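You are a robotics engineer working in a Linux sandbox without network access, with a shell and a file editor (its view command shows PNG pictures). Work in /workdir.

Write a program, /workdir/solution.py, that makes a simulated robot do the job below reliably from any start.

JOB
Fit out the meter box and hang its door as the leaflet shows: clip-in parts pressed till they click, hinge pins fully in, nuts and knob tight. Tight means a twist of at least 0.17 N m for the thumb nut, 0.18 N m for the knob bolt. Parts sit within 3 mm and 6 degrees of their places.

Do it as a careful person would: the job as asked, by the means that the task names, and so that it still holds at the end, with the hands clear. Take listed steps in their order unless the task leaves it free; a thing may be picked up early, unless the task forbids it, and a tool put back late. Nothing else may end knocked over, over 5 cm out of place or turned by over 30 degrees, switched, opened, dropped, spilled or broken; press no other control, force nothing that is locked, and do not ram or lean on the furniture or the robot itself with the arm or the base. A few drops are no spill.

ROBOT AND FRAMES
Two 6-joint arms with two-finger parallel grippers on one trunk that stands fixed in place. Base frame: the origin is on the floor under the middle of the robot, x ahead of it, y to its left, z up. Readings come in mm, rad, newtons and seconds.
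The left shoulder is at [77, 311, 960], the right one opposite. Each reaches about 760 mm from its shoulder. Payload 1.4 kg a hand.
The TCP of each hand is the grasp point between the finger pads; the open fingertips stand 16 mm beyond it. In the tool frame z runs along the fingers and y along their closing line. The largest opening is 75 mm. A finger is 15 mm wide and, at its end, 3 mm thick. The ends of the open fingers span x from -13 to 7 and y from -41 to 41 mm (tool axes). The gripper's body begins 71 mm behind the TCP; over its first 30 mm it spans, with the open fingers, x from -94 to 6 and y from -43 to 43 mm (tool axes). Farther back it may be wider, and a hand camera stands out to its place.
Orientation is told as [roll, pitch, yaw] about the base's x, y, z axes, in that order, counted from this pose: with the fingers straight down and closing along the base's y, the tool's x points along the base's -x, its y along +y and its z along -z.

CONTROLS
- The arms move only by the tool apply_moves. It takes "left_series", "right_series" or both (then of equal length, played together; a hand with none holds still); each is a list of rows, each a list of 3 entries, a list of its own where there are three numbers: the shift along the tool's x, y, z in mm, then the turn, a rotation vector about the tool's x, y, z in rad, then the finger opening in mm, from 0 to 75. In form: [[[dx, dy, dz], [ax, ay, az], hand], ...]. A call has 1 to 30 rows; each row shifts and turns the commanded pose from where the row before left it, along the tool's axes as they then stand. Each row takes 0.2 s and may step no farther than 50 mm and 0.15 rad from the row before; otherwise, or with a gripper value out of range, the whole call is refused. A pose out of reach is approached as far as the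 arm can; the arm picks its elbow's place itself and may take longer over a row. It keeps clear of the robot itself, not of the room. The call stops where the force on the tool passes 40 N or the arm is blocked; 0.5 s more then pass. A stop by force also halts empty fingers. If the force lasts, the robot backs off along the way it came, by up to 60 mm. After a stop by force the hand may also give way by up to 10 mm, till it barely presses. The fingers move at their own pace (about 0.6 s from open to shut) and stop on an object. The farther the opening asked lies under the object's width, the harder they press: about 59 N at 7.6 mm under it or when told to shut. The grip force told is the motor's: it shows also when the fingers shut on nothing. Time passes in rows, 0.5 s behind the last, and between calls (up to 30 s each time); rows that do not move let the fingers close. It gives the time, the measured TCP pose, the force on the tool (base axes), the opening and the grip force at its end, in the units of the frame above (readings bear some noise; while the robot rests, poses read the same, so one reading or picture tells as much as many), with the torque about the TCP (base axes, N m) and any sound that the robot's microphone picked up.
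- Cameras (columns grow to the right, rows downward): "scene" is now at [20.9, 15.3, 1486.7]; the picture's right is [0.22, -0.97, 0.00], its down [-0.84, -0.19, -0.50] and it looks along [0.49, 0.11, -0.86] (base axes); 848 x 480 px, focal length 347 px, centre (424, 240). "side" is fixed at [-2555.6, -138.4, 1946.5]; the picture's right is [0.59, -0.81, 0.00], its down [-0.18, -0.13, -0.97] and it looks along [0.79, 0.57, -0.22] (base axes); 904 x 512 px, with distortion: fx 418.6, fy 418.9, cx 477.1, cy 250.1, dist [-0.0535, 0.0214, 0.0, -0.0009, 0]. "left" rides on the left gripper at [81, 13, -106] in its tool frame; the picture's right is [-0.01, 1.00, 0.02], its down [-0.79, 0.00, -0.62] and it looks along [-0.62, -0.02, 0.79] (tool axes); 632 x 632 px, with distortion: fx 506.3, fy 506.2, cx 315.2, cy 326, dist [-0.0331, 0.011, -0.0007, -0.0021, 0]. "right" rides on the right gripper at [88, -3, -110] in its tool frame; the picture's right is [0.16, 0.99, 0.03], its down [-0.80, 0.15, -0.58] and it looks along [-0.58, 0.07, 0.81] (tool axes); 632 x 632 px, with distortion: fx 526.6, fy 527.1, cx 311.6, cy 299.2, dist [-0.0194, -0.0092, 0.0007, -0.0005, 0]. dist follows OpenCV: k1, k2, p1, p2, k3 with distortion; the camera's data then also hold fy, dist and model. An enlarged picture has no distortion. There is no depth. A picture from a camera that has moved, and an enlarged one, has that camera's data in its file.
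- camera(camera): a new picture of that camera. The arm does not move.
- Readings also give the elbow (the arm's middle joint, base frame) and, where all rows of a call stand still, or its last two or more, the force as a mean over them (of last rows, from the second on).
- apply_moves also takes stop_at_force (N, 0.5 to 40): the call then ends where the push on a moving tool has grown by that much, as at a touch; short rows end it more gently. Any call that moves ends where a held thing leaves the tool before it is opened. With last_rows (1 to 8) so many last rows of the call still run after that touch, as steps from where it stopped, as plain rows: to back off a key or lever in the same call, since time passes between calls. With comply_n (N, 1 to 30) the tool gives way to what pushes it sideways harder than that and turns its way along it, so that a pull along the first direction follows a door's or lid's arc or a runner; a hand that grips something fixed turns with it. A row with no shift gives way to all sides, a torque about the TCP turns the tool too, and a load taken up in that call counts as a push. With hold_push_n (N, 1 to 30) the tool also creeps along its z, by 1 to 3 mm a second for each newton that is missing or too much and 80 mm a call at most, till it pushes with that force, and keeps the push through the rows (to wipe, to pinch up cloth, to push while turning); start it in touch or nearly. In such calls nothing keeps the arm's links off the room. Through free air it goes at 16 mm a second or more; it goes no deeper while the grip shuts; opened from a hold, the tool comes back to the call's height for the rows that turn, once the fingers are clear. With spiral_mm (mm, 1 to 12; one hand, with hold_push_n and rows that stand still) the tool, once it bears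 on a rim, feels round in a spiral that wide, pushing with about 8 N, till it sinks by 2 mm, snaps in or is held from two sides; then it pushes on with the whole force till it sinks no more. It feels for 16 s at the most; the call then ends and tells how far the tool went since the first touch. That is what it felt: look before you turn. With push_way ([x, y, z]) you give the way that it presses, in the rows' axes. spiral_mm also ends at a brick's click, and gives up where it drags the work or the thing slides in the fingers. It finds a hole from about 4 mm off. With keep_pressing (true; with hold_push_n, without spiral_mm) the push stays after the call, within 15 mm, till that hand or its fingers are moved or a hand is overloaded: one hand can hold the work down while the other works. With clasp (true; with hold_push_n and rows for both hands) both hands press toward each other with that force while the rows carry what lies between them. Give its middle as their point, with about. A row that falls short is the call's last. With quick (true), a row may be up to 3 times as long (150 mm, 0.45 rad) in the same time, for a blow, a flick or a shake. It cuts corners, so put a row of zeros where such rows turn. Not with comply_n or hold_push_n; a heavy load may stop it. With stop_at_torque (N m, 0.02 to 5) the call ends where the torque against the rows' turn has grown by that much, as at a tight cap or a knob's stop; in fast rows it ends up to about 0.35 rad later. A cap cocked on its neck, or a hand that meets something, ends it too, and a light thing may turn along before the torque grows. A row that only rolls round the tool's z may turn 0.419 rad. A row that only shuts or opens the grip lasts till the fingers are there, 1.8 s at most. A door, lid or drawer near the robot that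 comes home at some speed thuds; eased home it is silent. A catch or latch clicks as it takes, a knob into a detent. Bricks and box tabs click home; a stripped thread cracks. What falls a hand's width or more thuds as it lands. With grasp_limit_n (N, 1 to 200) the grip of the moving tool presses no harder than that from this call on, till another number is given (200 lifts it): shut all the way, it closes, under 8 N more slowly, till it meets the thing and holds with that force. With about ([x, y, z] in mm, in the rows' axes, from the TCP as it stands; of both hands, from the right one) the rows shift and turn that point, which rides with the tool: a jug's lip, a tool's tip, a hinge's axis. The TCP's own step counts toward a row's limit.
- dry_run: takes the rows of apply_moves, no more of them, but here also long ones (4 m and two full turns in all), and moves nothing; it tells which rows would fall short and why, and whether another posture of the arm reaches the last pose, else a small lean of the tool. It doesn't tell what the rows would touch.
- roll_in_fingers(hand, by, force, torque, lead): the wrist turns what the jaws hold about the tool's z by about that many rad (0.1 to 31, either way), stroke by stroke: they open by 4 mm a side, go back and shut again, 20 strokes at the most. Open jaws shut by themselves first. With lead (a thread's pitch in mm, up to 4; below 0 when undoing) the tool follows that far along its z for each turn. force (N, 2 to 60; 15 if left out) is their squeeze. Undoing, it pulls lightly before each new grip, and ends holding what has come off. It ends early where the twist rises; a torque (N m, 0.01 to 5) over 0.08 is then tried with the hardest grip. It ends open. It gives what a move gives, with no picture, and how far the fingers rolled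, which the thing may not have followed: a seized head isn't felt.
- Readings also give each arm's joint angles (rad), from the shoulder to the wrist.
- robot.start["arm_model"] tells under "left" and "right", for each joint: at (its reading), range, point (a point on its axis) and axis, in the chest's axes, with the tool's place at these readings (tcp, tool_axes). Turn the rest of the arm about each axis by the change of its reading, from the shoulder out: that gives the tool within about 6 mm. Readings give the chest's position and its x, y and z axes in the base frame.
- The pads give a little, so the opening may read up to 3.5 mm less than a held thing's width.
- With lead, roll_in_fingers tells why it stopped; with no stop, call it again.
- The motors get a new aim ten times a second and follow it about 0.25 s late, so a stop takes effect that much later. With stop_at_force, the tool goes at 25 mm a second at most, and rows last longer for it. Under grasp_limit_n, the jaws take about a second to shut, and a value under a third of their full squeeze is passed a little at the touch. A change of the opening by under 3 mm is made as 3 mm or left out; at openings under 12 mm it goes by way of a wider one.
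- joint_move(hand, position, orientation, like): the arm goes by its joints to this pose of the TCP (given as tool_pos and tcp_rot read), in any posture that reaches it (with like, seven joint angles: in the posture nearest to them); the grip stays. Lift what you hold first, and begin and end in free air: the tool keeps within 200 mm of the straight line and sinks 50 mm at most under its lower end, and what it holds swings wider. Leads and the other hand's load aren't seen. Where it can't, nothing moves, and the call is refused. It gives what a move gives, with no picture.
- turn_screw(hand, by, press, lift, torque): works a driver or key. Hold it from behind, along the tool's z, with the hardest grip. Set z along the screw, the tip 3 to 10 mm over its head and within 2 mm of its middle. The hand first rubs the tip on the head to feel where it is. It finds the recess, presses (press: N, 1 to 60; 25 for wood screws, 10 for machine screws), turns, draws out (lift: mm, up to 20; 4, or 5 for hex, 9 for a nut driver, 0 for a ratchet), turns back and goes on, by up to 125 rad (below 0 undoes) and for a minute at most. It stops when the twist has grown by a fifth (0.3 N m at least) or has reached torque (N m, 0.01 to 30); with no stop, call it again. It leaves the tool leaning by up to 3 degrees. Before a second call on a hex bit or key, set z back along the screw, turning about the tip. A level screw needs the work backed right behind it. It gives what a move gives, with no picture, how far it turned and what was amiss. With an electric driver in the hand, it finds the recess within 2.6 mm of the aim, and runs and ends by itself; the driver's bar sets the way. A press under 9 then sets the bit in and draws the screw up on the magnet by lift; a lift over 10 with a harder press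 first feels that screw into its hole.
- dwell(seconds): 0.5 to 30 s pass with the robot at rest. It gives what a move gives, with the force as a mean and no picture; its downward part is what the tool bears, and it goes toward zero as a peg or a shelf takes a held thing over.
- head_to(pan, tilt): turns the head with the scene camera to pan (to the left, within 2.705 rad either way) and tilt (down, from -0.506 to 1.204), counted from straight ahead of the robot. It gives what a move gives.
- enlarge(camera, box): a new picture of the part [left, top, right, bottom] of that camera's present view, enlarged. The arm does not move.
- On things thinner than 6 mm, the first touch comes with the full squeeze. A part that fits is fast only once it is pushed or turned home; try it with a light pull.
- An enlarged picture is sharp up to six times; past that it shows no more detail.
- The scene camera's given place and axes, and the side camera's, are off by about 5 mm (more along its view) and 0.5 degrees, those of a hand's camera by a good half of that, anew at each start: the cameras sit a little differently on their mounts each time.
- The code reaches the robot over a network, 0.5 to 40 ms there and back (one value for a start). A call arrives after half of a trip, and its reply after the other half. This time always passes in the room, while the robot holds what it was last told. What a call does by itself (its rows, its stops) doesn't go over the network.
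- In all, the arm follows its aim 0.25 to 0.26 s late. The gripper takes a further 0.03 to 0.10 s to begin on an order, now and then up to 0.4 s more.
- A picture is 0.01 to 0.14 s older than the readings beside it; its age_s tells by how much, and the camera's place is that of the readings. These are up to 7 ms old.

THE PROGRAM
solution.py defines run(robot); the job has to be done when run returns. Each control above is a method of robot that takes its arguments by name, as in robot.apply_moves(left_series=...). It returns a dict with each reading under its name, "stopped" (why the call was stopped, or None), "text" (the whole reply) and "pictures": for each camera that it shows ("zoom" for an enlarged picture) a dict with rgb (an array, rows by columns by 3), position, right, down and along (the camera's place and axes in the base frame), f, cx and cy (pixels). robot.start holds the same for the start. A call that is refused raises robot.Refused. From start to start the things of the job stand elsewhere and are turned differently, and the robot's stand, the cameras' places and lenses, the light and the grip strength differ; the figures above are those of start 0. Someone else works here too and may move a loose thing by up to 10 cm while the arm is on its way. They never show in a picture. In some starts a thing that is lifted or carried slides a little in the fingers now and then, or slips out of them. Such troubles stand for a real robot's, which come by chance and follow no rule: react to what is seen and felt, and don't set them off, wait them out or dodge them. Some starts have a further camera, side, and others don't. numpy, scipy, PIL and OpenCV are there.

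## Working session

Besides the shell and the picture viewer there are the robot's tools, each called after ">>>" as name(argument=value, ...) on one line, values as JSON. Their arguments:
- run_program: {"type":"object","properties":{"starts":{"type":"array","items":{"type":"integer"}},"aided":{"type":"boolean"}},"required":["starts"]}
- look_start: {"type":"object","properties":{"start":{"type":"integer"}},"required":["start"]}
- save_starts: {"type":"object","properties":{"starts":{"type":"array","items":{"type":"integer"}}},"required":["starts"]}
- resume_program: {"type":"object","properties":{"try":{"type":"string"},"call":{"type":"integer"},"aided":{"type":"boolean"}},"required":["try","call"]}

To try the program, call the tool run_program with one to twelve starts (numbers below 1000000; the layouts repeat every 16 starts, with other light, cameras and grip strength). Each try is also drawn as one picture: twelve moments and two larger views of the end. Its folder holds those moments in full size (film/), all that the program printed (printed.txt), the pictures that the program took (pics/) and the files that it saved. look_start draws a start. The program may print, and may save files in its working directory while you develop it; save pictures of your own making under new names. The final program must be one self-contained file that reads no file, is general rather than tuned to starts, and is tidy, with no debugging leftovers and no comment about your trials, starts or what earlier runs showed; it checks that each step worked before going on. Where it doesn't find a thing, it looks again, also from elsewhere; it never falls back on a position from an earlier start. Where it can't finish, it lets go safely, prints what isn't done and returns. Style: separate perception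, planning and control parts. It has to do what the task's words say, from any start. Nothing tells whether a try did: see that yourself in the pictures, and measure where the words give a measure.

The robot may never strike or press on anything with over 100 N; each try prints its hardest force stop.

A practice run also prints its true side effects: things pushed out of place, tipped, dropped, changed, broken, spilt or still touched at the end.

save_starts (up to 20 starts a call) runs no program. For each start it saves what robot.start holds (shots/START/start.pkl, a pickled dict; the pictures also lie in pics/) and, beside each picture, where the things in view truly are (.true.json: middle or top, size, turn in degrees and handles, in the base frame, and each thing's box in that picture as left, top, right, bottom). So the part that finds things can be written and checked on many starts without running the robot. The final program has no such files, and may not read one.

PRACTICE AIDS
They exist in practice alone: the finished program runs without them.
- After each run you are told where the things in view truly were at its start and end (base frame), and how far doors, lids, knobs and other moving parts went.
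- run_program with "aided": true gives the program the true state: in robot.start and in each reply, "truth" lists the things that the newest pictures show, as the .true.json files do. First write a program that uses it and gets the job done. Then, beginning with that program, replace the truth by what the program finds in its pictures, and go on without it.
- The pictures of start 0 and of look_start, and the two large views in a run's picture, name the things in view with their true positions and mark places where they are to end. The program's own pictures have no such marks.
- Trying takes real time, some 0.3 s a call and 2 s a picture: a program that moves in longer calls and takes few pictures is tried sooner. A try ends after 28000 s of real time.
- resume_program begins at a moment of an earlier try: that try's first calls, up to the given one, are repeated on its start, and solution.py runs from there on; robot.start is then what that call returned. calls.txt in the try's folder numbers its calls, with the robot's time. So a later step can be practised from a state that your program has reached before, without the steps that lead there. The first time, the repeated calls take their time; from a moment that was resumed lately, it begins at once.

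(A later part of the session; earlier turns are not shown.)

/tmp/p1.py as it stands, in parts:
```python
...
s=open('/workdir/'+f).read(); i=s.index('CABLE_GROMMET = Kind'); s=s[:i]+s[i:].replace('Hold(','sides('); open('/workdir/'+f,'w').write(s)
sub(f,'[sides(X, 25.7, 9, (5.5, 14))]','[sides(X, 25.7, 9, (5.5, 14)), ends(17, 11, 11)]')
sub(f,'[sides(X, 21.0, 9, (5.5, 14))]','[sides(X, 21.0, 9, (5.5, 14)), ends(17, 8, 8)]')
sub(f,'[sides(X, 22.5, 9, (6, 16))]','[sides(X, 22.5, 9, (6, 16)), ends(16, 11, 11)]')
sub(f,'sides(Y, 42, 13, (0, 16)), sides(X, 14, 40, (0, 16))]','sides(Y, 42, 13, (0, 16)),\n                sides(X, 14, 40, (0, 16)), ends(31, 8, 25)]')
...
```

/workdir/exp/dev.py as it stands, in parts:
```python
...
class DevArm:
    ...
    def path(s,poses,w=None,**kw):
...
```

```bash
cd /workdir && cat runs/062_start1014/printed.txt; ls runs/062_start1014/pics | grep png | tr '\n' ' ' | sed 's/\.png//g' | head -c 9000; echo; wc -l src/*
```

```text
Trying again after trouble: stopped in row 6 (right hand): the held thing left the tool; the commanded pose is now the measured one
Trying again after trouble: no thumb nut is to be seen
Trying again after trouble: the thumb nut is no longer where it was
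Trying again after trouble: no thumb nut is to be seen
Trying again after trouble: no thumb nut is to be seen
Trying again after trouble: no thumb nut is to be seen
Trying again after trouble: no thumb nut is to be seen
Trying again after trouble: no thumb nut is to be seen
Trying again after trouble: no thumb nut is to be seen
Trying again after trouble: no thumb nut is to be seen
Trying again after trouble: no thumb nut is to be seen
000_left 000_right 000_scene 000_side 004_scene 005_zoom 006_zoom 007_zoom 008_zoom 009_zoom 010_zoom 013_left 015_left 018_left 022_left 024_left 027_left 029_left 034_right 037_right 040_right 042_right 045_right 047_right 050_right 052_zoom 053_zoom 054_zoom 055_zoom 056_zoom 057_zoom 058_zoom 059_zoom 062_right 070_right 074_right 078_right 083_right 089_right 093_right 095_right 098_right 1000_zoom 1002_left 1004_left 1006_left 1008_left 1010_left 1013_left 1016_left 1018_left 101_right 1020_left 1022_left 1025_zoom 1026_zoom 1029_right 1031_right 1034_right 1036_right 1038_right 1041_right 1043_right 1047_zoom 1048_zoom 1049_zoom 1050_zoom 1051_zoom 1052_zoom 1053_zoom 1054_zoom 1055_zoom 1056_zoom 1057_zoom 1058_zoom 1059_zoom 105_right 1060_zoom 1061_zoom 1062_zoom 1063_zoom 1064_zoom 1066_right 1068_right 1070_right 1072_right 1074_zoom 1075_zoom 1077_left 1079_left 1081_left 1085_left 1087_left 1091_left 1093_left 1095_left 1097_left 1099_left 1102_zoom 1103_zoom 1105_right 1107_right 1111_right 1113_right 1115_right 1117_right 1119_right 111_right 1123_zoom 1124_zoom 1125_zoom 1126_zoom 1127_zoom 1128_zoom 1129_zoom 1130_zoom 1131_zoom 1132_zoom 1133_zoom 1134_zoom 1135_zoom 1136_zoom 1137_zoom 1138_zoom 1139_zoom 1140_zoom 1142_right 1145_right 1147_right 1150_right 1152_zoom 1153_zoom 1155_left 1157_left 1159_left 1162_left 1165_left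 1168_left 116_zoom 1170_left 1172_left 1174_left 1176_left 1179_zoom 117_zoom 1180_zoom 1182_right 1184_right 1187_right 1189_right 1192_right 1194_right 1196_right 119_left 1201_zoom 1202_zoom 1203_zoom 1204_zoom 1205_zoom 1206_zoom 1207_zoom 1208_zoom 1209_zoom 1210_zoom 1211_zoom 1212_zoom 1213_zoom 1214_zoom 1215_zoom 1216_zoom 1217_zoom 1218_zoom 1220_right 1222_right 1224_right 1226_right 1228_zoom 1229_zoom 1231_left 1233_left 1235_left 1239_left 1241_left 1244_left 1246_left 1248_left 1250_left 1252_left 1256_zoom 1257_zoom 1259_right 125_left 1261_right 1264_right 1266_right 1268_right 1271_right 1273_right 1277_zoom 1278_zoom 1279_zoom 1280_zoom 1281_zoom 1282_zoom 1283_zoom 1284_zoom 1285_zoom 1286_zoom 1287_zoom 1288_zoom 1289_zoom 128_left 1290_zoom 1291_zoom 1292_zoom 1293_zoom 1294_zoom 1296_right 1298_right 1300_right 1302_right 1304_zoom 1305_zoom 1307_left 130_left 1310_left 1312_left 1314_left 1316_left 1320_left 1322_left 1324_left 1326_left 1328_left 1331_zoom 1332_zoom 1334_right 1336_right 1340_right 1342_right 1344_right 1346_right 1348_right 1352_zoom 1353_zoom 1354_zoom 1355_zoom 1356_zoom 1357_zoom 1358_zoom 1359_zoom 1360_zoom 1361_zoom 1362_zoom 1363_zoom 1364_zoom 1365_zoom 1366_zoom 1367_zoom 1368_zoom 1369_zoom 136_left 1371_right 1373_right 1375_right 1378_right 1380_zoom 1381_zoom 1384_left 1386_left 1388_left 1391_left 1393_left 1396_left 1398_left 139_zoom 1400_left 1402_left 1404_left 1407_zoom 1408_zoom 140_zoom 1410_right 1412_right 1415_right 1417_right 1419_right 1421_right 1423_right 1428_zoom 1429_zoom 1430_zoom 1431_zoom 1432_zoom 1433_zoom 1434_zoom 1435_zoom 1436_zoom 1437_zoom 1438_zoom 1439_zoom 143_right 1440_zoom 1441_zoom 1442_zoom 1443_zoom 1444_zoom 1445_zoom 1447_right 1449_right 1451_right 1453_right 1455_zoom 1456_zoom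 145_right 149_right 156_zoom 157_zoom 158_zoom 159_zoom 160_zoom 161_zoom 162_zoom 163_zoom 164_zoom 165_zoom 166_zoom 167_zoom 168_zoom 169_zoom 172_right 174_right 176_right 179_right 181_zoom 182_zoom 184_left 187_left 189_left 192_left 196_left 199_left 202_zoom 203_zoom 205_right 208_right 212_right 216_right 218_right 220_right 223_right 227_right 229_right 232_right 235_right 241_right 245_zoom 246_zoom 247_zoom 248_zoom 249_zoom 250_zoom 251_zoom 252_zoom 253_zoom 254_zoom 255_zoom 256_zoom 257_zoom 258_zoom 260_right 263_right 265_right 267_right 269_zoom 270_zoom 272_left 276_left 278_left 281_left 285_left 288_left 290_zoom 291_zoom 293_right 297_right 300_right 304_right 306_right 309_right 312_left 315_right 344_zoom 345_zoom 346_zoom 347_zoom 348_zoom 349_zoom 350_zoom 351_zoom 352_zoom 353_zoom 354_zoom 355_zoom 356_zoom 357_zoom 358_zoom 359_zoom 360_zoom 361_zoom 362_zoom 363_zoom 364_zoom 365_zoom 366_zoom 367_zoom 369_right 371_right 373_right 376_right 378_zoom 379_zoom 381_left 383_left 385_left 387_left 389_left 393_left 395_left 397_left 399_left 401_left 405_zoom 406_zoom 408_right 411_right 413_right 415_right 417_right 419_right 422_right 424_zoom 425_zoom 427_left 432_left 435_left 437_left 439_left 441_left 450_left 459_left 462_left 465_left 467_left 469_left 479_left 483_left 486_left 488_left 490_left 492_left 500_zoom 501_zoom 503_right 508_right 511_right 514_right 519_right 522_zoom 523_zoom 526_left 529_left 532_left 535_left 537_left 539_left 541_left 546_left 551_left 556_left 559_left 561_left 563_left 565_left 571_left 580_left 588_left 595_left 608_left 615_left 623_left 631_left 642_left 651_left 660_left 667_left 676_left 687_left 697_left 708_left 718_left 727_left 735_left 740_zoom 741_zoom 742_zoom 743_zoom 744_zoom 745_zoom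 746_zoom 747_zoom 748_zoom 749_zoom 750_zoom 751_zoom 752_zoom 753_zoom 754_zoom 755_zoom 756_zoom 757_zoom 759_right 761_right 763_right 765_right 767_zoom 768_zoom 770_left 773_left 775_left 778_left 780_left 783_left 785_left 787_left 789_left 792_left 795_zoom 796_zoom 798_right 800_right 804_right 806_right 808_right 811_right 813_right 817_zoom 818_zoom 819_zoom 820_zoom 821_zoom 822_zoom 823_zoom 824_zoom 825_zoom 826_zoom 827_zoom 828_zoom 829_zoom 830_zoom 831_zoom 832_zoom 833_zoom 834_zoom 836_right 838_right 840_right 842_right 844_zoom 845_zoom 847_left 849_left 852_left 855_left 857_left 860_left 862_left 865_left 867_left 869_left 872_zoom 873_zoom 875_right 877_right 881_right 883_right 885_right 888_right 890_right 894_zoom 895_zoom 896_zoom 897_zoom 898_zoom 899_zoom 900_zoom 901_zoom 902_zoom 903_zoom 904_zoom 905_zoom 906_zoom 907_zoom 908_zoom 909_zoom 910_zoom 911_zoom 913_right 915_right 917_right 920_right 922_zoom 923_zoom 925_left 927_left 929_left 932_left 934_left 938_left 941_left 943_left 945_left 947_left 950_zoom 951_zoom 953_right 955_right 958_right 960_right 962_right 964_right 966_right 971_zoom 972_zoom 973_zoom 974_zoom 975_zoom 976_zoom 977_zoom 978_zoom 979_zoom 980_zoom 981_zoom 982_zoom 983_zoom 984_zoom 985_zoom 986_zoom 987_zoom 988_zoom 991_right 993_right 995_right 997_right 999_zoom 
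   230 src/a_geometry.py
   264 src/b_solids.py
   239 src/c_models.py
   279 src/d_fitting.py
   240 src/e_recognise.py
   113 src/f_calibration.py
   301 src/f_world.py
   383 src/g_planning.py
   189 src/h_control.py
   331 src/i_handling.py
   279 src/j_job.py
  2848 total
```

```bash
cd /workdir && cat src/j_job.py; cat mk.sh; ls tools
```

```text
# ======================================================================================
# Control, part 3: fitting the parts, in the leaflet's order.
# ======================================================================================

Step = collections.namedtuple("Step", "kind fastening seat rim inside turn", defaults=[np.eye(3)])
PANEL = np.array([0, 27.5, RAIL_TOP])
STEPS = (  # A part that is off centre is stopped at `rim` over its seat; one that has entered is lower than `inside`.
    *(Step(CABLE_GROMMET, "clip", (*at, -3.2), 5.5, 3.8) for at in CABLE_HOLES),
    Step(EARTH_GROMMET, "clip", (*EARTH_HOLE, -3.2), 5.5, 3.8),
    Step(FUSE_BOARD, "rest", PANEL, 14.2, 11.0),
    *(Step(NUT, "thread", (*at, RAIL_TOP + 4.1), 11.0, 8.2) for at in STUDS),
    *(Step(CARRIER, "clip", PANEL + (*at, BASE_FLOOR), 8.3, 6.8) for at in FUSE_BASES),
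    Step(LINK, "clip", PANEL + (*LINK_FRAME, 4.1), 5.0, 3.3),
    Step(SWITCH, "clip", PANEL + (*SWITCH_FRAME, 4.1), 5.0, 3.3),
    Step(METER, "clip", PANEL + (*METER_FRAME, 4.1), 5.0, 3.3),
    Step(COVER, "clip", PANEL + (*METER_FRAME, 4.1) + (0, -31.45, 7.9), 10.3, 7.0),
    Step(DOOR, "rest", (0, 0, 49.0), 11.0, 8.0),
    *(Step(PIN, "slide", (side * (HINGE_END - 43.5), HINGE_Y, HINGE_Z), 43.5, 39.5, rot(side * Y * math.pi / 2))
      for side in (-1, 1)),
    Step(KNOB, "thread", (*KNOB_HOLE, 48.5), 13.0, 8.0),
    Step(WINDOW, "clip", (*CUT_OUT, 58.5), 4.0, 2.8))
KNOB_TO_RACK = Step(KNOB, "rest", KNOB_IN_RACK[:3, 3], 14.0, 9.0, KNOB_IN_RACK[:3, :3])
PITCH, SNUG, TIGHT, VERY_TIGHT = 1.0, 0.14, 0.24, 0.34


class Fitter(Handler):
    def persist(self, action, *arguments):
        """Carries out an action; after trouble, frees the hands, looks the bench over and tries again."""
        trouble = self.latest_pick = None
        for _ in range(12):
            try:
                if trouble:
                    print(f"Trying again after trouble: {trouble}")
                    self.recover()
                return action(*arguments)
            except Exception as error:
                trouble = error
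        raise Trouble(str(trouble))

    def recover(self):
        if self.latest_pick:
            (part, grasp), self.latest_pick = self.latest_pick, None
            part.failed_grasps.append(grasp)
        for arm in self.arms.values():
            self.get_clear(arm)
        self.look_round()

    def look_round(self):
        self.park()
        self.world.track_jig(6.0)
        self.world.survey()
        self.search()

    def draw_near(self):
        """Makes the parts safe on the board and draws it to where the arms reach well into the box."""
        world, tended = self.world, []
        while part := next((part for part in self.strays() if tended.count(part) < 2), None):
            tended.append(part)
            with contextlib.suppress(Trouble):
                self.persist(self.secure, part)
            if not self.strays():
                self.persist(self.look_round)
        offset = np.clip(world.home.pose[0, 3] - WORKING_DISTANCE, 0, LONGEST_PULL)
        with contextlib.suppress(Trouble):
            self.persist(lambda: self.slide_jig(offset, 25, may_pull=True))
        self.persist(self.look_round)

    def secure(self, part):
        if part not in self.strays():
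            return
        if part.kind is KNOB:
            self.bed_down(*self.fetch(part, KNOB_TO_RACK), KNOB_TO_RACK)
        else:
            self.put_on_board(part)

    def carry_out(self, step):
        part = next((part for part in self.world.parts if part.fitted is step), None) or self.fit(step)
        if step.fastening == "thread":
            self.tighten(part, step)

    def clear_up(self):
        """Frees the hands and slides the board back to where it stood, taking new aim half way."""
        self.persist(self.recover)
        self.persist(self.slide_jig, gap(self.world.box.pose, self.world.home.pose)[0] / 2, 40)
        self.persist(self.slide_jig, 8, 12)

    def fetch(self, part, step):
        box = self.world.box
        seat = pose(np.multiply(step.seat, box.scale), step.turn)
        return self.bring(part, [seat], (step.rim * box.scale + 18) * box.pose[:3, :3] @ step.turn[:, 2])

    def fit(self, step):
        """Brings a part to its seat and presses it in, or sets it on its thread. Gives the part."""
        parts = [part for part in self.world.parts if part.kind is step.kind and part.body and not part.fitted]
        if not parts:
            raise Trouble(f"no {step.kind.name} is to be seen")
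        seat = self.world.box.place(pose(step.seat, step.turn))
        part = min(parts, key=lambda part: gap(part.body.pose, seat)[0])
        try:
            arm, place = self.fetch(part, step)
        except Stuck:
            if step.fastening != "thread" or gap(part.body.pose, seat)[0] > step.rim:
                raise
            part.fitted, part.body = step, part.body.at(lifted(seat, step.inside / 2))
            return part
        try:
            {"clip": self.clip_in, "thread": self.start_thread}.get(step.fastening, self.bed_down)(arm, place, step)
        except Trouble:
            if step.fastening == "clip" and arm.clicked:
                part.fitted, part.body = step, Body(part.kind.shape, place, self.world.box.scale)
            elif step.fastening == "slide" and arm.part:
                arm.glide(lifted(place @ inverse(arm.load.pose), step.rim + 8, place[:3, 2]))
            raise
        part.fitted = step
        return part

    def misfit(self, arm, place, margin=0.2):
        """Looks how far the load still stands out of its seat, at its worst corner, and its shift across it."""
        self.check(arm, place, margin=margin)
        held, seated = arm.held, arm.load.at(place)
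        height = float(((held.corners - seated.corners) @ place[:3, 2]).max())
        return height, (held.middle - seated.middle) @ place[:3, :3] * [1, 1, 0]

    def offers(self, arm, place, step):
        """Offers the load to its seat with a light push, again and again. Yields if it is in, or nearly so."""
        axis, rim = place[:3, 2], step.rim * self.world.box.scale
        mouth = lifted(place, rim, axis)
        tool = mouth @ inverse(arm.load.pose)
        if self.space().blindness(arm.hand, lifted([tool], 10), mouth[:3, 3] + 10 * Z)[0] > 0.5:
            self.hover(arm, lifted(mouth, 18, axis), 27)
        self.hover(arm, mouth, 18, axis)
        sight, tries, height = unit(apply(inverse(mouth) @ arm.tool, arm.chain.camera)), [], rim
        blur, capture = (3 * unit(sight * [1, 1, 0]), 2.0) if step.fastening == "slide" else (2 * sight, 1.2)
        for attempt in range(14):
            aim = next_aim(tries, blur, capture)
            arm.glide(mouth @ pose(aim + np.clip(height - rim + 5, 7, 30) * Z) @ inverse(arm.load.pose))
            self.check(arm, place, margin=0.2 if attempt < 3 else 0.06)
            tool = mouth @ pose(aim) @ inverse(arm.load.pose)
            if step.fastening == "slide":
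                arm.home_in(lifted(tool, 1.0, axis), 1.6, 0.6 * axis)
            path, push = arm.line(tool, speed=12), -(3 + 0.3 * attempt) * axis
            arm.follow(path + arm.line(lifted(tool, -min(rim / 2, 6), axis), push, place[:3, 3], start=path[-1]))
            height, aside = self.misfit(arm, place)
            tries.append((aim, aside))
            yield (height < step.inside * self.world.box.scale and norm(aside) < 5.5,
                   height < step.rim and norm(aside) < 1.0 + 0.3 * attempt)
        raise Trouble(f"the {step.kind.name} does not enter its seat")

    def press(self, arm, tool, axis, point, forces):
        """Presses harder and harder, till something is heard to snap in, and eases off to a light push."""
        for force in forces:
            if not arm.clicked:
                arm.glide(tool, -force * axis, point)
        arm.glide(tool, -6 * axis, point)

    def clip_in(self, arm, place, step):
        """Presses the load till it clicks: as it is held, and if that fails twice, with the fingertips on its top."""
        part, axis, opening, failures = arm.part, place[:3, 2], arm.width - 10 if arm.width > 27 else 0, 0
        for entered, nearly in self.offers(arm, place, step):
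            tool = place @ inverse(arm.load.pose)
            if entered or nearly or arm.clicked:
                self.press(arm, tool, axis, place[:3, 3], (10, 16, 22))
                if not arm.clicked:
                    height, aside = self.misfit(arm, place, 0.02)
                    failures += height < step.inside and norm(aside) < 2.2
                if arm.clicked or failures == 2:
                    break
        self.release(arm, place)
        if not arm.clicked:
            tool, point = pressing_pose(part.body, tool, opening)
            arm.set_fingers(opening)
            arm.home_in(lifted(tool, 4, axis), 2.0, axis)
            arm.glide(lifted(tool, 1, axis), -3 * axis, point)
            self.press(arm, tool, axis, point, (12, 18, 24, 28, 32, 35))
            arm.glide(lifted(tool, 14, axis))
        if not arm.clicked:
            raise Trouble(f"the {part.kind.name} does not click")

    def start_thread(self, arm, place, step):
        if any(entered for entered, _ in self.offers(arm, place, step)):
            self.release(arm, lifted(place, (arm.held.pose - place)[2, 3]))

    def bed_down(self, arm, place, step):
        """Pushes a part that only rests or slides in its seat all the way in, lets go of it and looks at it."""
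        part, axis = arm.part, place[:3, 2]
        for entered, _ in self.offers(arm, place, step):
            for force in (6, 9, 12) if entered else ():
                arm.glide(place @ inverse(arm.load.pose), -(arm.weight + force) * axis, place[:3, 3], speed=20)
                height, aside = self.misfit(arm, place)
                home = height < (2.5 if part.kind.large else force / 6)
                if norm(aside) > 5.5 or home and step.fastening == "slide" and self.play(arm, place) > 5:
                    break
                if home:
                    arm.glide(place @ inverse(arm.load.pose), -arm.weight * Z - axis, place[:3, 3])
                    self.release(arm, place)
                    return self.inspect(arm, part, place, 2.0)

    def play(self, arm, place):
        """Feels how far a pin can be moved across its bore: one that has slid along the hinge's outside is free."""
        axis, tool = place[:3, 2], arm.tool
        way, ends = unit(cross(axis, tool[:3, 1])), []
        for shift in (8, -8):
            arm.glide(shifted(tool, shift * way + 3 * axis))
            ends.append(apply(arm.tool, PAD_MIDDLE) @ way)
        path = arm.line(tool)
        arm.follow(path + arm.line(tool, -6 * axis, place[:3, 3], start=path[-1]))
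        return ends[0] - ends[1]

    def inspect(self, arm, part, place, tolerance):
        """Looks whether a part is in its seat and stands out by no more than a tolerance."""
        view, axis = self.world.hand_view(arm), place[:3, 2]
        if self.world.sight(arm, view, place[:3, 3]) and self.world.sight_depth(view, part, axis) is False:
            part.fitted = None
            raise Trouble(f"the {part.kind.name} is not seen in its seat")
        if (part.body.pose - place)[:3, 3] @ axis > tolerance:
            raise Trouble(f"the {part.kind.name} stands out of its seat")

    def tighten(self, part, step):
        """Screws a nut or bolt down, stroke by stroke, till it is tight."""
        world, place = self.world, self.world.box.place(pose(step.seat))
        axis, plan = place[:3, 3], turning_stroke(part.kind, world.box.scale, place, self.space(part))
        if not plan:
            raise Trouble(f"no hand can turn the {part.kind.name}")
        arm, stroke, width = self.call_up(plan[0]), plan[1], plan[2]
        arm.opening, twists = width + STROKE_PLAY, [0.0]
        self.travel(arm, lifted(stroke[0], part.body.pose[2, 3] - axis[2] + 22))
        part.fitted = None
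        self.inspect(arm, part, place, step.inside)
        part.fitted, height, index = step, part.body.pose[2, 3] - axis[2], 0
        while twists[-1] < VERY_TIGHT and sum(twist > TIGHT for twist in twists[-6:]) < 3:
            tools = lifted(stroke, max(height, 0))
            if height < -4 * PITCH:
                part.fitted = None
                raise Trouble(f"the {part.kind.name} does not come tight")
            if index == len(stroke) - 1:
                arm.set_fingers(width + STROKE_PLAY)
                arm.follow(arm.arc(tools[-1], axis, index * STROKE_STEP))
                arm.get_in_step()
                index = 0
                world.sight(arm, world.hand_view(arm), axis)
            elif twists[-1] > TIGHT:
                arm.set_fingers(width + STROKE_PLAY)
            if arm.opening:
                arm.home_in(tools[index], 1.8)
                arm.set_fingers(0)
                if not -4.5 < arm.width - width < 3:
                    raise Trouble(f"the fingers missed the {part.kind.name}")
            gently = len(twists) == 1 or max(twists[-3:]) > SNUG
            steps = min(2 if gently else 6 if height < 1.5 * PITCH else 12, len(stroke) - 1 - index)
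            arm.follow(arm.arc(tools[index], axis, -steps * STROKE_STEP, -1.5 * Z))
            index, height = index + steps, height - PITCH * steps * STROKE_STEP / (2 * math.pi)
            part.body = part.body.at(lifted(place, max(height, 0)))
            twists.append(arm.twist)
        arm.set_fingers(width + STROKE_PLAY)
        arm.glide(lifted(tools[index], 15))
        arm.rise(12)
        self.inspect(arm, part, place, 2.0)
        part.body = part.body.at(place)


def run(robot):
    fitter, left_to_do = Fitter(robot), list(STEPS)
    try:
        fitter.get_bearings()
        fitter.persist(fitter.search)
        fitter.draw_near()
        while left_to_do:
            fitter.persist(fitter.carry_out, left_to_do[0])
            del left_to_do[0]
        print("All parts are fitted.")
    except Exception as trouble:
        print(f"Stopped because {trouble}. Not done: {', '.join(step.kind.name for step in left_to_do)}.")
    try:
        if fitter.world.home:
            fitter.clear_up()
    except Trouble as trouble:
        print(f"The board is not back in its place: {trouble}.")
#!/bin/bash
cd /workdir; cat src/*.py ${@/#/exp/} > solution.py; python3 -c "exec(compile(open('solution.py').read(),'solution.py','exec'))"
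a_batch.py
a_body.py
a_boxes.py
a_cal.py
a_err.py
a_err2.py
a_err3.py
a_fric.py
a_fric2.py
a_lin.py
a_reach.py
a_sights.py
b_att.py
b_clip.py
b_door.py
b_end.py
b_flip.py
b_home.py
b_inside.py
b_last.py
b_load.py
b_load2.py
b_load3.py
b_mem.py
b_pin.py
b_pin2.py
b_pin3.py
b_pin4.py
b_pin5.py
b_piv.py
b_shove.py
b_shove2.py
c_box.py
c_grip.py
c_grip2.py
c_jig.py
c_parts.py
c_rack.py
c_rest.py
c_scale.py
c_small.py
calib.py
d_box.py
d_box2.py
d_drop.py
d_find.py
d_plan.py
d_plan2.py
dbg.py
dbg2.py
ed.py
entry.py
l.sh
lt.py
p.py
pecks.sh
pic.py
pinlog.py
q.py
raw_pin.py
rel.py
scn.py
sheet.py
sim_aim.py
slants.py
state.py
t1.py
t2.py
t_tmp.py
tr.py
z_dbg.py
zoom.py
```

```bash
cd /workdir && cat > tools/sh.py <<'EOF'
import sys, glob, cv2, numpy as np, os
run, cols, size = sys.argv[1], int(sys.argv[2]), int(sys.argv[3])
d = glob.glob(f'/workdir/runs/{run}*')[0] + '/pics'
files = sorted(glob.glob(d + '/*.png'), key=lambda f: int(os.path.basename(f).split('_')[0]))
sel = []
for a in sys.argv[4:]:
    lo, hi = (a.split(':') * 2)[:2]
    sel += [f for f in files if int(lo) <= int(os.path.basename(f).split('_')[0]) <= int(hi)]
ims = []
for f in sel:
    im = cv2.imread(f); k = size / max(im.shape[:2]); im = cv2.resize(im, None, fx=k, fy=k, interpolation=cv2.INTER_AREA)
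    t = np.zeros((size, size, 3), np.uint8); t[:im.shape[0], :im.shape[1]] = im[:size, :size]
    cv2.putText(t, os.path.basename(f)[:-4], (4, 16), 0, 0.55, (0, 255, 255), 2); ims.append(t)
while len(ims) % cols: ims.append(np.zeros_like(ims[0]))
cv2.imwrite('/tmp/s.jpg', np.vstack([np.hstack(ims[i:i + cols]) for i in range(0, len(ims), cols)]), [1, 88])
print(len(sel))
EOF
python3 tools/sh.py 062_start1014 5 380 0 143:149 205:241 293:315
```

```text
27
```

View /tmp/s.jpg

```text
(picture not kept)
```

```bash
cd /workdir && python3 tools/sh.py 062_start1014 4 480 156:179
```

```text
18
```

View /tmp/s.jpg

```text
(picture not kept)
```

```bash
cd /workdir && cat src/i_handling.py
```

```text
# ======================================================================================
# Control, part 2: picking parts up, carrying them and setting them down.
# ======================================================================================

class Handler:
    """Moves parts about with one hand at a time, while the other one is parked."""

    def __init__(self, robot):
        self.robot, self.world = robot, World(robot)
        self.calibration = self.world.calibration
        self.arms = {hand: Arm(robot, hand, self.calibration) for hand in HANDS}
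        self.latest_pick, self.random = None, np.random.default_rng(0)

    def get_bearings(self):
        """Finds the box, learns from views of it how each arm's readings err, and finds the parts."""
        world = self.world
        for hand, arm in self.arms.items():
            arm.command = PARKED[hand]
            arm.get_in_step()
        world.find_box()
        for hand, arm in self.arms.items():
            arm.opening, seen = 30.0, 0
            tools = viewing_poses(self.calibration.mount(hand), world.box, world.box.world((0, 0, 20)), 335)
            for joints in unlike_postures(arm.chain, tools, 14):
                if seen < 7:
                    arm.fly([arm.joints, joints])
                    view = world.hand_view(arm)
                    if seen < 3:
                        world.sight_fingers(arm, view)
                    if world.sight(arm, view, world.box.middle, 0.38):
                        world.note_grey(view, hand)
                        seen += 1
            arm.fly([arm.joints, arm.chain.solve(PARKED[hand])[0]])
            if seen < 4:
                raise Trouble(f"the {hand} camera does not show the box")
        world.take_stock()

    def space(self, *without):
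        return Space(self.world.relief(*without), self.world.home, {hand: arm.chain for hand, arm in self.arms.items()})

    def travel(self, arm, tool):
        """Goes through the air to a pose, clear of what stands on the bench."""
        arm.get_in_step(only_if_lost=bool(arm.part))
        goal = arm.chain.reach_for(tool)
        corners = self.space().route(arm.hand, arm.target, goal, max(arm.opening, arm.width), arm.load)
        if not corners:
            raise Trouble("there is no free way")
        arm.fly(corners)

    def park(self, *arms):
        for arm in arms or self.arms.values():
            if gap(arm.tool, PARKED[arm.hand])[0] > 60:
                self.travel(arm, PARKED[arm.hand])

    def call_up(self, hand):
        """Parks the other arm, and uses the free view that this gives to see whether the box has moved."""
        other = self.arms[HANDS[hand == "left"]]
        if gap(other.tool, PARKED[other.hand])[0] > 60:
            self.park()
            self.world.track_jig()
        return self.arms[hand]

    def pick(self, part, grasp, away):
        """Looks at a part from close by, takes it and shifts it away. Gives the arm, or None if the grasp won't do."""
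        world, arm, self.latest_pick = self.world, self.call_up(grasp.hand), (part, grasp)
        tool, space = part.body.pose @ grasp.tool, self.space(part)
        arm.opening, up = space.roomy_opening(arm.hand, tool, grasp.width)[0], way_out(tool)
        rise = max(part.body.corners[:, 2].max() + 12 - apply(tool, (0, 0, FINGERTIP))[2], 22)
        rise = space.roomy_height(arm.hand, tool, arm.opening, rise)
        self.travel(arm, lifted(tool, rise, up))
        if not self.look_at(arm, part):
            return None
        tool = part.body.pose @ grasp.tool
        opening, room = self.space(part).roomy_opening(arm.hand, tool, grasp.width)
        if room < -1:
            part.failed_grasps.append(grasp)
            return None
        if abs(opening - arm.opening) > 2.5:
            arm.set_fingers(opening)
        if gap(arm.tool, lifted(tool, rise, up))[0] > 2.5:
            arm.glide(lifted(tool, rise - 4, up))
        self.straddle(arm, part, grasp)
        arm.set_fingers(0)
        if not -4.5 < arm.width - grasp.width < 3:
            raise Trouble(f"the fingers shut to {arm.width} mm on the {grasp.width:.1f} mm of the {part.kind.name}")
        arm.take(part, centred(inverse(arm.tool) @ part.body.pose, inverse(grasp.tool)))
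        tool = arm.tool
        arm.glide(shifted(tool, away))
        if (arm.tool - tool)[:3, 3] @ unit(away) < 0.3 * norm(away):
            arm.glide(tool)
            self.release(arm, tool @ arm.load.pose)
            raise Stuck(f"the {part.kind.name} does not come away")
        if not world.sight_load(arm, world.hand_view(arm), 2.0, 0.12):
            raise Trouble(f"the {part.kind.name} sits badly in the fingers")
        return arm

    def straddle(self, arm, part, grasp):
        """Brings the open fingers round a part, and looks whether they are."""
        for tolerance in (2.3, 2.8, 3.5):
            tool = part.body.pose @ grasp.tool
            arm.home_in(tool, 1.6, way_out(tool))
            view = self.world.hand_view(arm)
            self.world.sight(arm, view, part.body.middle)
            self.world.sight_part(arm, view, part)
            if gap(arm.tool, part.body.pose @ grasp.tool)[0] < tolerance:
                return
        raise Trouble(f"the fingers don't get round the {part.kind.name}")

    def hover(self, arm, place, height, axis=Z):
        """Carries the load to over a place, and looks how hand and load stand."""
        self.travel(arm, lifted(place @ inverse(arm.load.pose), height, axis))
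        self.check(arm, place, 1.0, 0.12)

    def check(self, arm, place, doubt=0.3, margin=0.2):
        view = self.world.hand_view(arm)
        self.world.sight(arm, view, place[:3, 3])
        if not self.world.sight_load(arm, view, doubt, margin):
            raise Trouble(f"the {arm.part.kind.name} has slipped in the fingers")

    def release(self, arm, place):
        """Lets go of the load at a place and draws back."""
        tool, held = arm.tool, arm.load.at(place)
        arm.set_fingers(self.space().roomy_opening(arm.hand, tool, arm.width + 2)[0])
        arm.drop().settle(held)
        arm.glide(lifted(tool, 15, way_out(tool)))
        arm.rise(max(held.corners[:, 2].max() + 14 - apply(arm.tool, (0, 0, FINGERTIP))[2], 8))

    def lower(self, arm, place):
        tool = place @ inverse(arm.load.pose)
        path = arm.line(tool, speed=20)
        arm.follow(path + arm.line(tool, -(arm.weight + 0.8) * Z, place[:3, 3], start=path[-1]))
        self.release(arm, shifted(place, (arm.held.pose - place)[:3, 3] * [1, 1, 0]))

    def put(self, arm, place):
        part = arm.part
        self.hover(arm, place, HOVER)
        self.lower(arm, place)
        self.look_at(arm, part)

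    def look_at(self, arm, part):
        """Corrects the places of a lying part and of its neighbours. Tells whether it lay where it was expected."""
        world, view = self.world, self.world.hand_view(arm)
        world.sight(arm, view, part.body.middle)
        spot, as_expected = part.body.middle, world.sight_part(arm, view, part)
        if as_expected:
            part.settle(part.body)
            as_expected = world.sight_attitude(arm, view, part)
        else:
            part.lose()
            world.find_missing(world.finder(view, arm.hand))
        if not part.body:
            part.elusive, part.blanks = True, part.blanks + [spot] * part.elusive
            raise Trouble(f"the {part.kind.name} is no longer where it was")
        for other in world.parts:
            if other is not part and other.body and not other.fitted and other.body.distance(part.body.middle) < 45:
                world.sight_part(arm, view, other)
        return as_expected

    def search(self):
        """Looks with the hands for the parts that the head doesn't make out: where they may be, then all over."""
        world = self.world
        for part in world.parts:
            bodies = [body for body in (part.trace, part.hunch and part.hunch.body) if body]
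            for spots in ([body.middle for body in bodies], world.box.world(HIDING_PLACES)):
                for hand, spot in itertools.product(HANDS, spots):
                    if not part.body:
                        with contextlib.suppress(Trouble):
                            self.peer(hand, part, spot)

    def peer(self, hand, part, spot):
        """Looks at a spot from two sides, unless the part turns up sooner."""
        world, space = self.world, self.space()
        spot = np.append(spot[:2], max(space.relief.height(spot, -6), space.relief.bench) + 8)
        far = any(other.kind.large and not other.body for other in world.parts)
        tools = viewing_poses(self.calibration.mount(hand), world.box, spot, 340 if far else 230)
        good = (space.blindness(hand, tools, spot) < 0.1) & (np.abs(tools[:, 1, 3] - ARM_BASE[hand][1]) < 460)
        for joints in unlike_postures(space.chains[hand], tools[good], 2):
            if not part.body:
                arm = self.call_up(hand)
                arm.opening = 60.0
                self.travel(arm, arm.chain.forward(joints))
                view = world.hand_view(arm)
                world.sight(arm, view, spot)
                world.find_missing(world.finder(view, hand))

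    def stops(self, part, near, stands=None):
        """The places where a part may be set down."""
        box, relief = self.world.box, self.space(part).relief
        if part.kind.large:
            return wide_resting_places(part.kind, box, self.world.home, relief)
        return resting_places(part.kind, box, relief, near, stands)

    def get_clear(self, arm):
        """After trouble: eases off, sets down what the hand still holds and parks it."""
        arm.get_in_step(only_if_lost=True)
        if gap(arm.tool, PARKED[arm.hand])[0] < 60 and not arm.part:
            return
        if arm.torques.any():
            arm.fly([arm.target, arm.joints])
        if arm.part and (arm.width < 0.5 * arm.grip or arm.part.fitted):
            arm.drop()
        if not arm.part and arm.width > 3:
            arm.set_fingers(max(arm.opening, arm.width + 8))
        arm.rise(35)
        if arm.part:
            self.set_aside(arm)
        self.park(arm)

    def set_aside(self, arm):
        """Sets the load down within easy reach, not at the same place each time; if need be, tilted."""
        for stands in (None, [arm.held.pose[:3, :3]], [TOOL_DOWN @ arm.load.pose[:3, :3]]):
            places = np.reshape(self.stops(arm.part, arm.held.middle, stands), (-1, 1, 4, 4))
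            places = (places @ arm.part.kind.alike).reshape(-1, 4, 4)
            tools = places @ inverse(arm.load.pose)
            costs = self.space().pose_costs(arm.hand, arm.joints, tools, arm.width + 8)
            if costs.min() < 2500:
                break
        best = np.argmin(costs + self.random.uniform(0, 300, len(costs)))
        self.travel(arm, lifted(tools[best], HOVER))
        self.lower(arm, places[best])

    def bring(self, part, goals, approach=HOVER * Z):
        """Takes a part in a grasp that suits one of some places, setting it down on the way if need be.

        The places are in the box's frame. Gives the arm and the place that it suits, in the room.
        """
        for _ in range(7):
            box = self.world.box
            planner = Planner(part.kind, box.scale, self.space(part), part.failed_grasps)
            choices = (self.stops(part, part.body.middle, stands) for stands in (part.kind.stands, part.kind.rests))
            transfers = (planner.first_transfer(part.body.pose, box.pose @ goals, stops, approach) for stops in choices)
            if not (transfer := next(filter(None, transfers), None)):
                break
            way = (transfer.place - part.body.pose)[:3, 3]
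            seated = transfer.final and norm(way) < norm(approach) and norm(cross(way, unit(approach))) < 4
            arm = self.pick(part, transfer.grasp, approach if seated else HOVER * Z)
            place = self.world.box.pose @ inverse(box.pose) @ transfer.place
            if arm and transfer.final:
                return arm, place
            if arm:
                self.put(arm, place)
        part.balks += 1
        if part.balks % 2 == 0 and not part.kind.large:
            self.nudge(part)
        part.lose()
        self.search()
        raise Trouble(f"no grasp takes the {part.kind.name} to its place")

    def nudge(self, part):
        """Draws a part a little way toward more room, with the shut fingertips on its top."""
        hand, tool, shift = dragging_stroke(part.body, self.space(part), self.random)
        arm = self.call_up(hand)
        arm.opening = 0.0
        self.travel(arm, lifted(tool, 15))
        self.world.sight(arm, self.world.hand_view(arm), part.body.middle)
        arm.home_in(lifted(tool, 4), 2.0)
        arm.glide(tool, -3 * Z)
        arm.glide(shifted(tool, shift), 1.5 * unit(shift) - 3 * Z, speed=15)
        part.settle(part.body.at(shifted(part.body.pose, shift)))
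        arm.rise(25)

    def strays(self):
        """The small parts that would not ride safely on the board: off it, on its edge, or apt to roll or fall."""
        box, parts = self.world.box, self.world.parts

        def astray(part):
            (x, y, _), height = box.local(part.body.middle), box.local(part.body.corners)[:, 2].min() - BOARD_TOP
            unsteady = part.kind is KNOB or part.kind.round and abs(part.body.pose[2, 2]) < 0.9
            return height < -4 or y < BOARD_Y[0] + 5 or abs(x) > BOARD_X[1] - 5 or unsteady and height < 10

        return [part for part in parts if part.body and not (part.kind.large or part.fitted) and astray(part)]

    def put_on_board(self, part):
        places = resting_places(part.kind, self.world.box, self.space(part).relief, part.body.middle)
        upright = [place for place in places if place[2, 2] > 0.9]
        self.put(*self.bring(part, inverse(self.world.box.pose) @ (upright or places)))

    def slide_jig(self, offset, tolerance, may_pull=False):
        """Slides the box on its board, with both hands on its front wall, to some way before its first place."""
        home, spots = self.world.home, np.array([(x, -101, 0) for x in WALL_GRIPS])
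        goal = home.at(home.pose @ pose(-offset * Y))
        for leeway in (0, 0, 3, 8, 18):
            box = self.world.box
            aside, ahead, _ = (goal.middle - box.middle) @ box.pose[:3, :3]
            if (abs(ahead) if may_pull else ahead) < tolerance + leeway:
                return
            way = box.pose[:3, :3] @ unit([np.clip(aside / abs(ahead), -0.22, 0.22), np.sign(ahead), 0])
            self.shove(way, (goal.world(spots) - box.world(spots)) @ way, ahead < 0)
        raise Trouble("the board does not slide")

    def shove(self, way, lengths, pulling):
        """Pushes or pulls the places of the front wall that the hands take, each by its length, or till one slips."""
        box, contact, arms, firsts, lasts = self.world.box, WALL_CONTACT[pulling], list(self.arms.values()), [], []
        self.park()
        for arm, x, length in zip(arms, WALL_GRIPS, lengths):
            firsts.append(wall_pose(arm.chain, box, x, pulling))
            lasts.append(wall_pose(arm.chain, box.at(shifted(box.pose, length * way)), x, pulling))
            arm.opening, before = 0.0, shifted(firsts[-1], -7 * way)
            self.travel(arm, before @ pose(-45 * Z) if pulling else lifted(before, 35))
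            self.world.sight(arm, self.world.hand_view(arm), before[:3, 3])
            arm.glide(before)
        gone, force, lags, steers, astray = 0.0, 3.0, lengths, np.zeros((2, 3)), np.zeros((2, 3))
        overrun = min(20 if pulling else 9, lengths.mean() / 2)
        try:
            while gone < lengths.mean() - overrun and force < 22 and astray[:, 2].max() < 22:
                share = min((gone + 8) / lengths.mean(), 1)
                forces = force + np.clip(0.4 * (lags - lags.mean()), -0.3 * force, 0.3 * force)
                tools = [blend(first, last, share) for first, last in zip(firsts, lasts)]
                drive({arm: arm.line(tool, push * way + steer, apply(tool, contact), speed=15)
                       for arm, tool, push, steer in zip(arms, tools, forces, steers)})
                moved = np.array([apply(arm.tool, contact) - apply(first, contact) for arm, first in zip(arms, firsts)])
                reached, astray = moved @ way - 0.1 * forces, moved - np.outer(moved @ way, way)
                force = max(force + np.clip(0.2 * (share * lengths - reached).mean(), -1.5, 1.5), 2)
                steers = np.clip(steers - (0.08, 0.08, 0.15) * astray, (-3, -3, -8), (3, 3, 0))
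                gone, lags = max(reached.mean(), 0), lengths - reached
        finally:
            drive({arm: arm.line(shifted(arm.tool, -10 * way)) for arm in arms})
            self.world.move_jig(pose(gone * way))
            for arm in arms:
                arm.fly([arm.target, arm.chain.reach_for(lifted(arm.tool @ pose(-12 * Z), 42))])
            self.park()
            self.world.track_jig(20.0)


def centred(found, planned):
    """Where a part comes to sit in the tool's frame, once the closing fingers have squared and centred it."""
    middle = apply(found @ inverse(planned), PAD_MIDDLE)
    square = turned(found, rotvec(swing(found[:3, :3] @ planned[1, :3], Y)), middle)
    return shifted(square, -middle[1] * Y)
```

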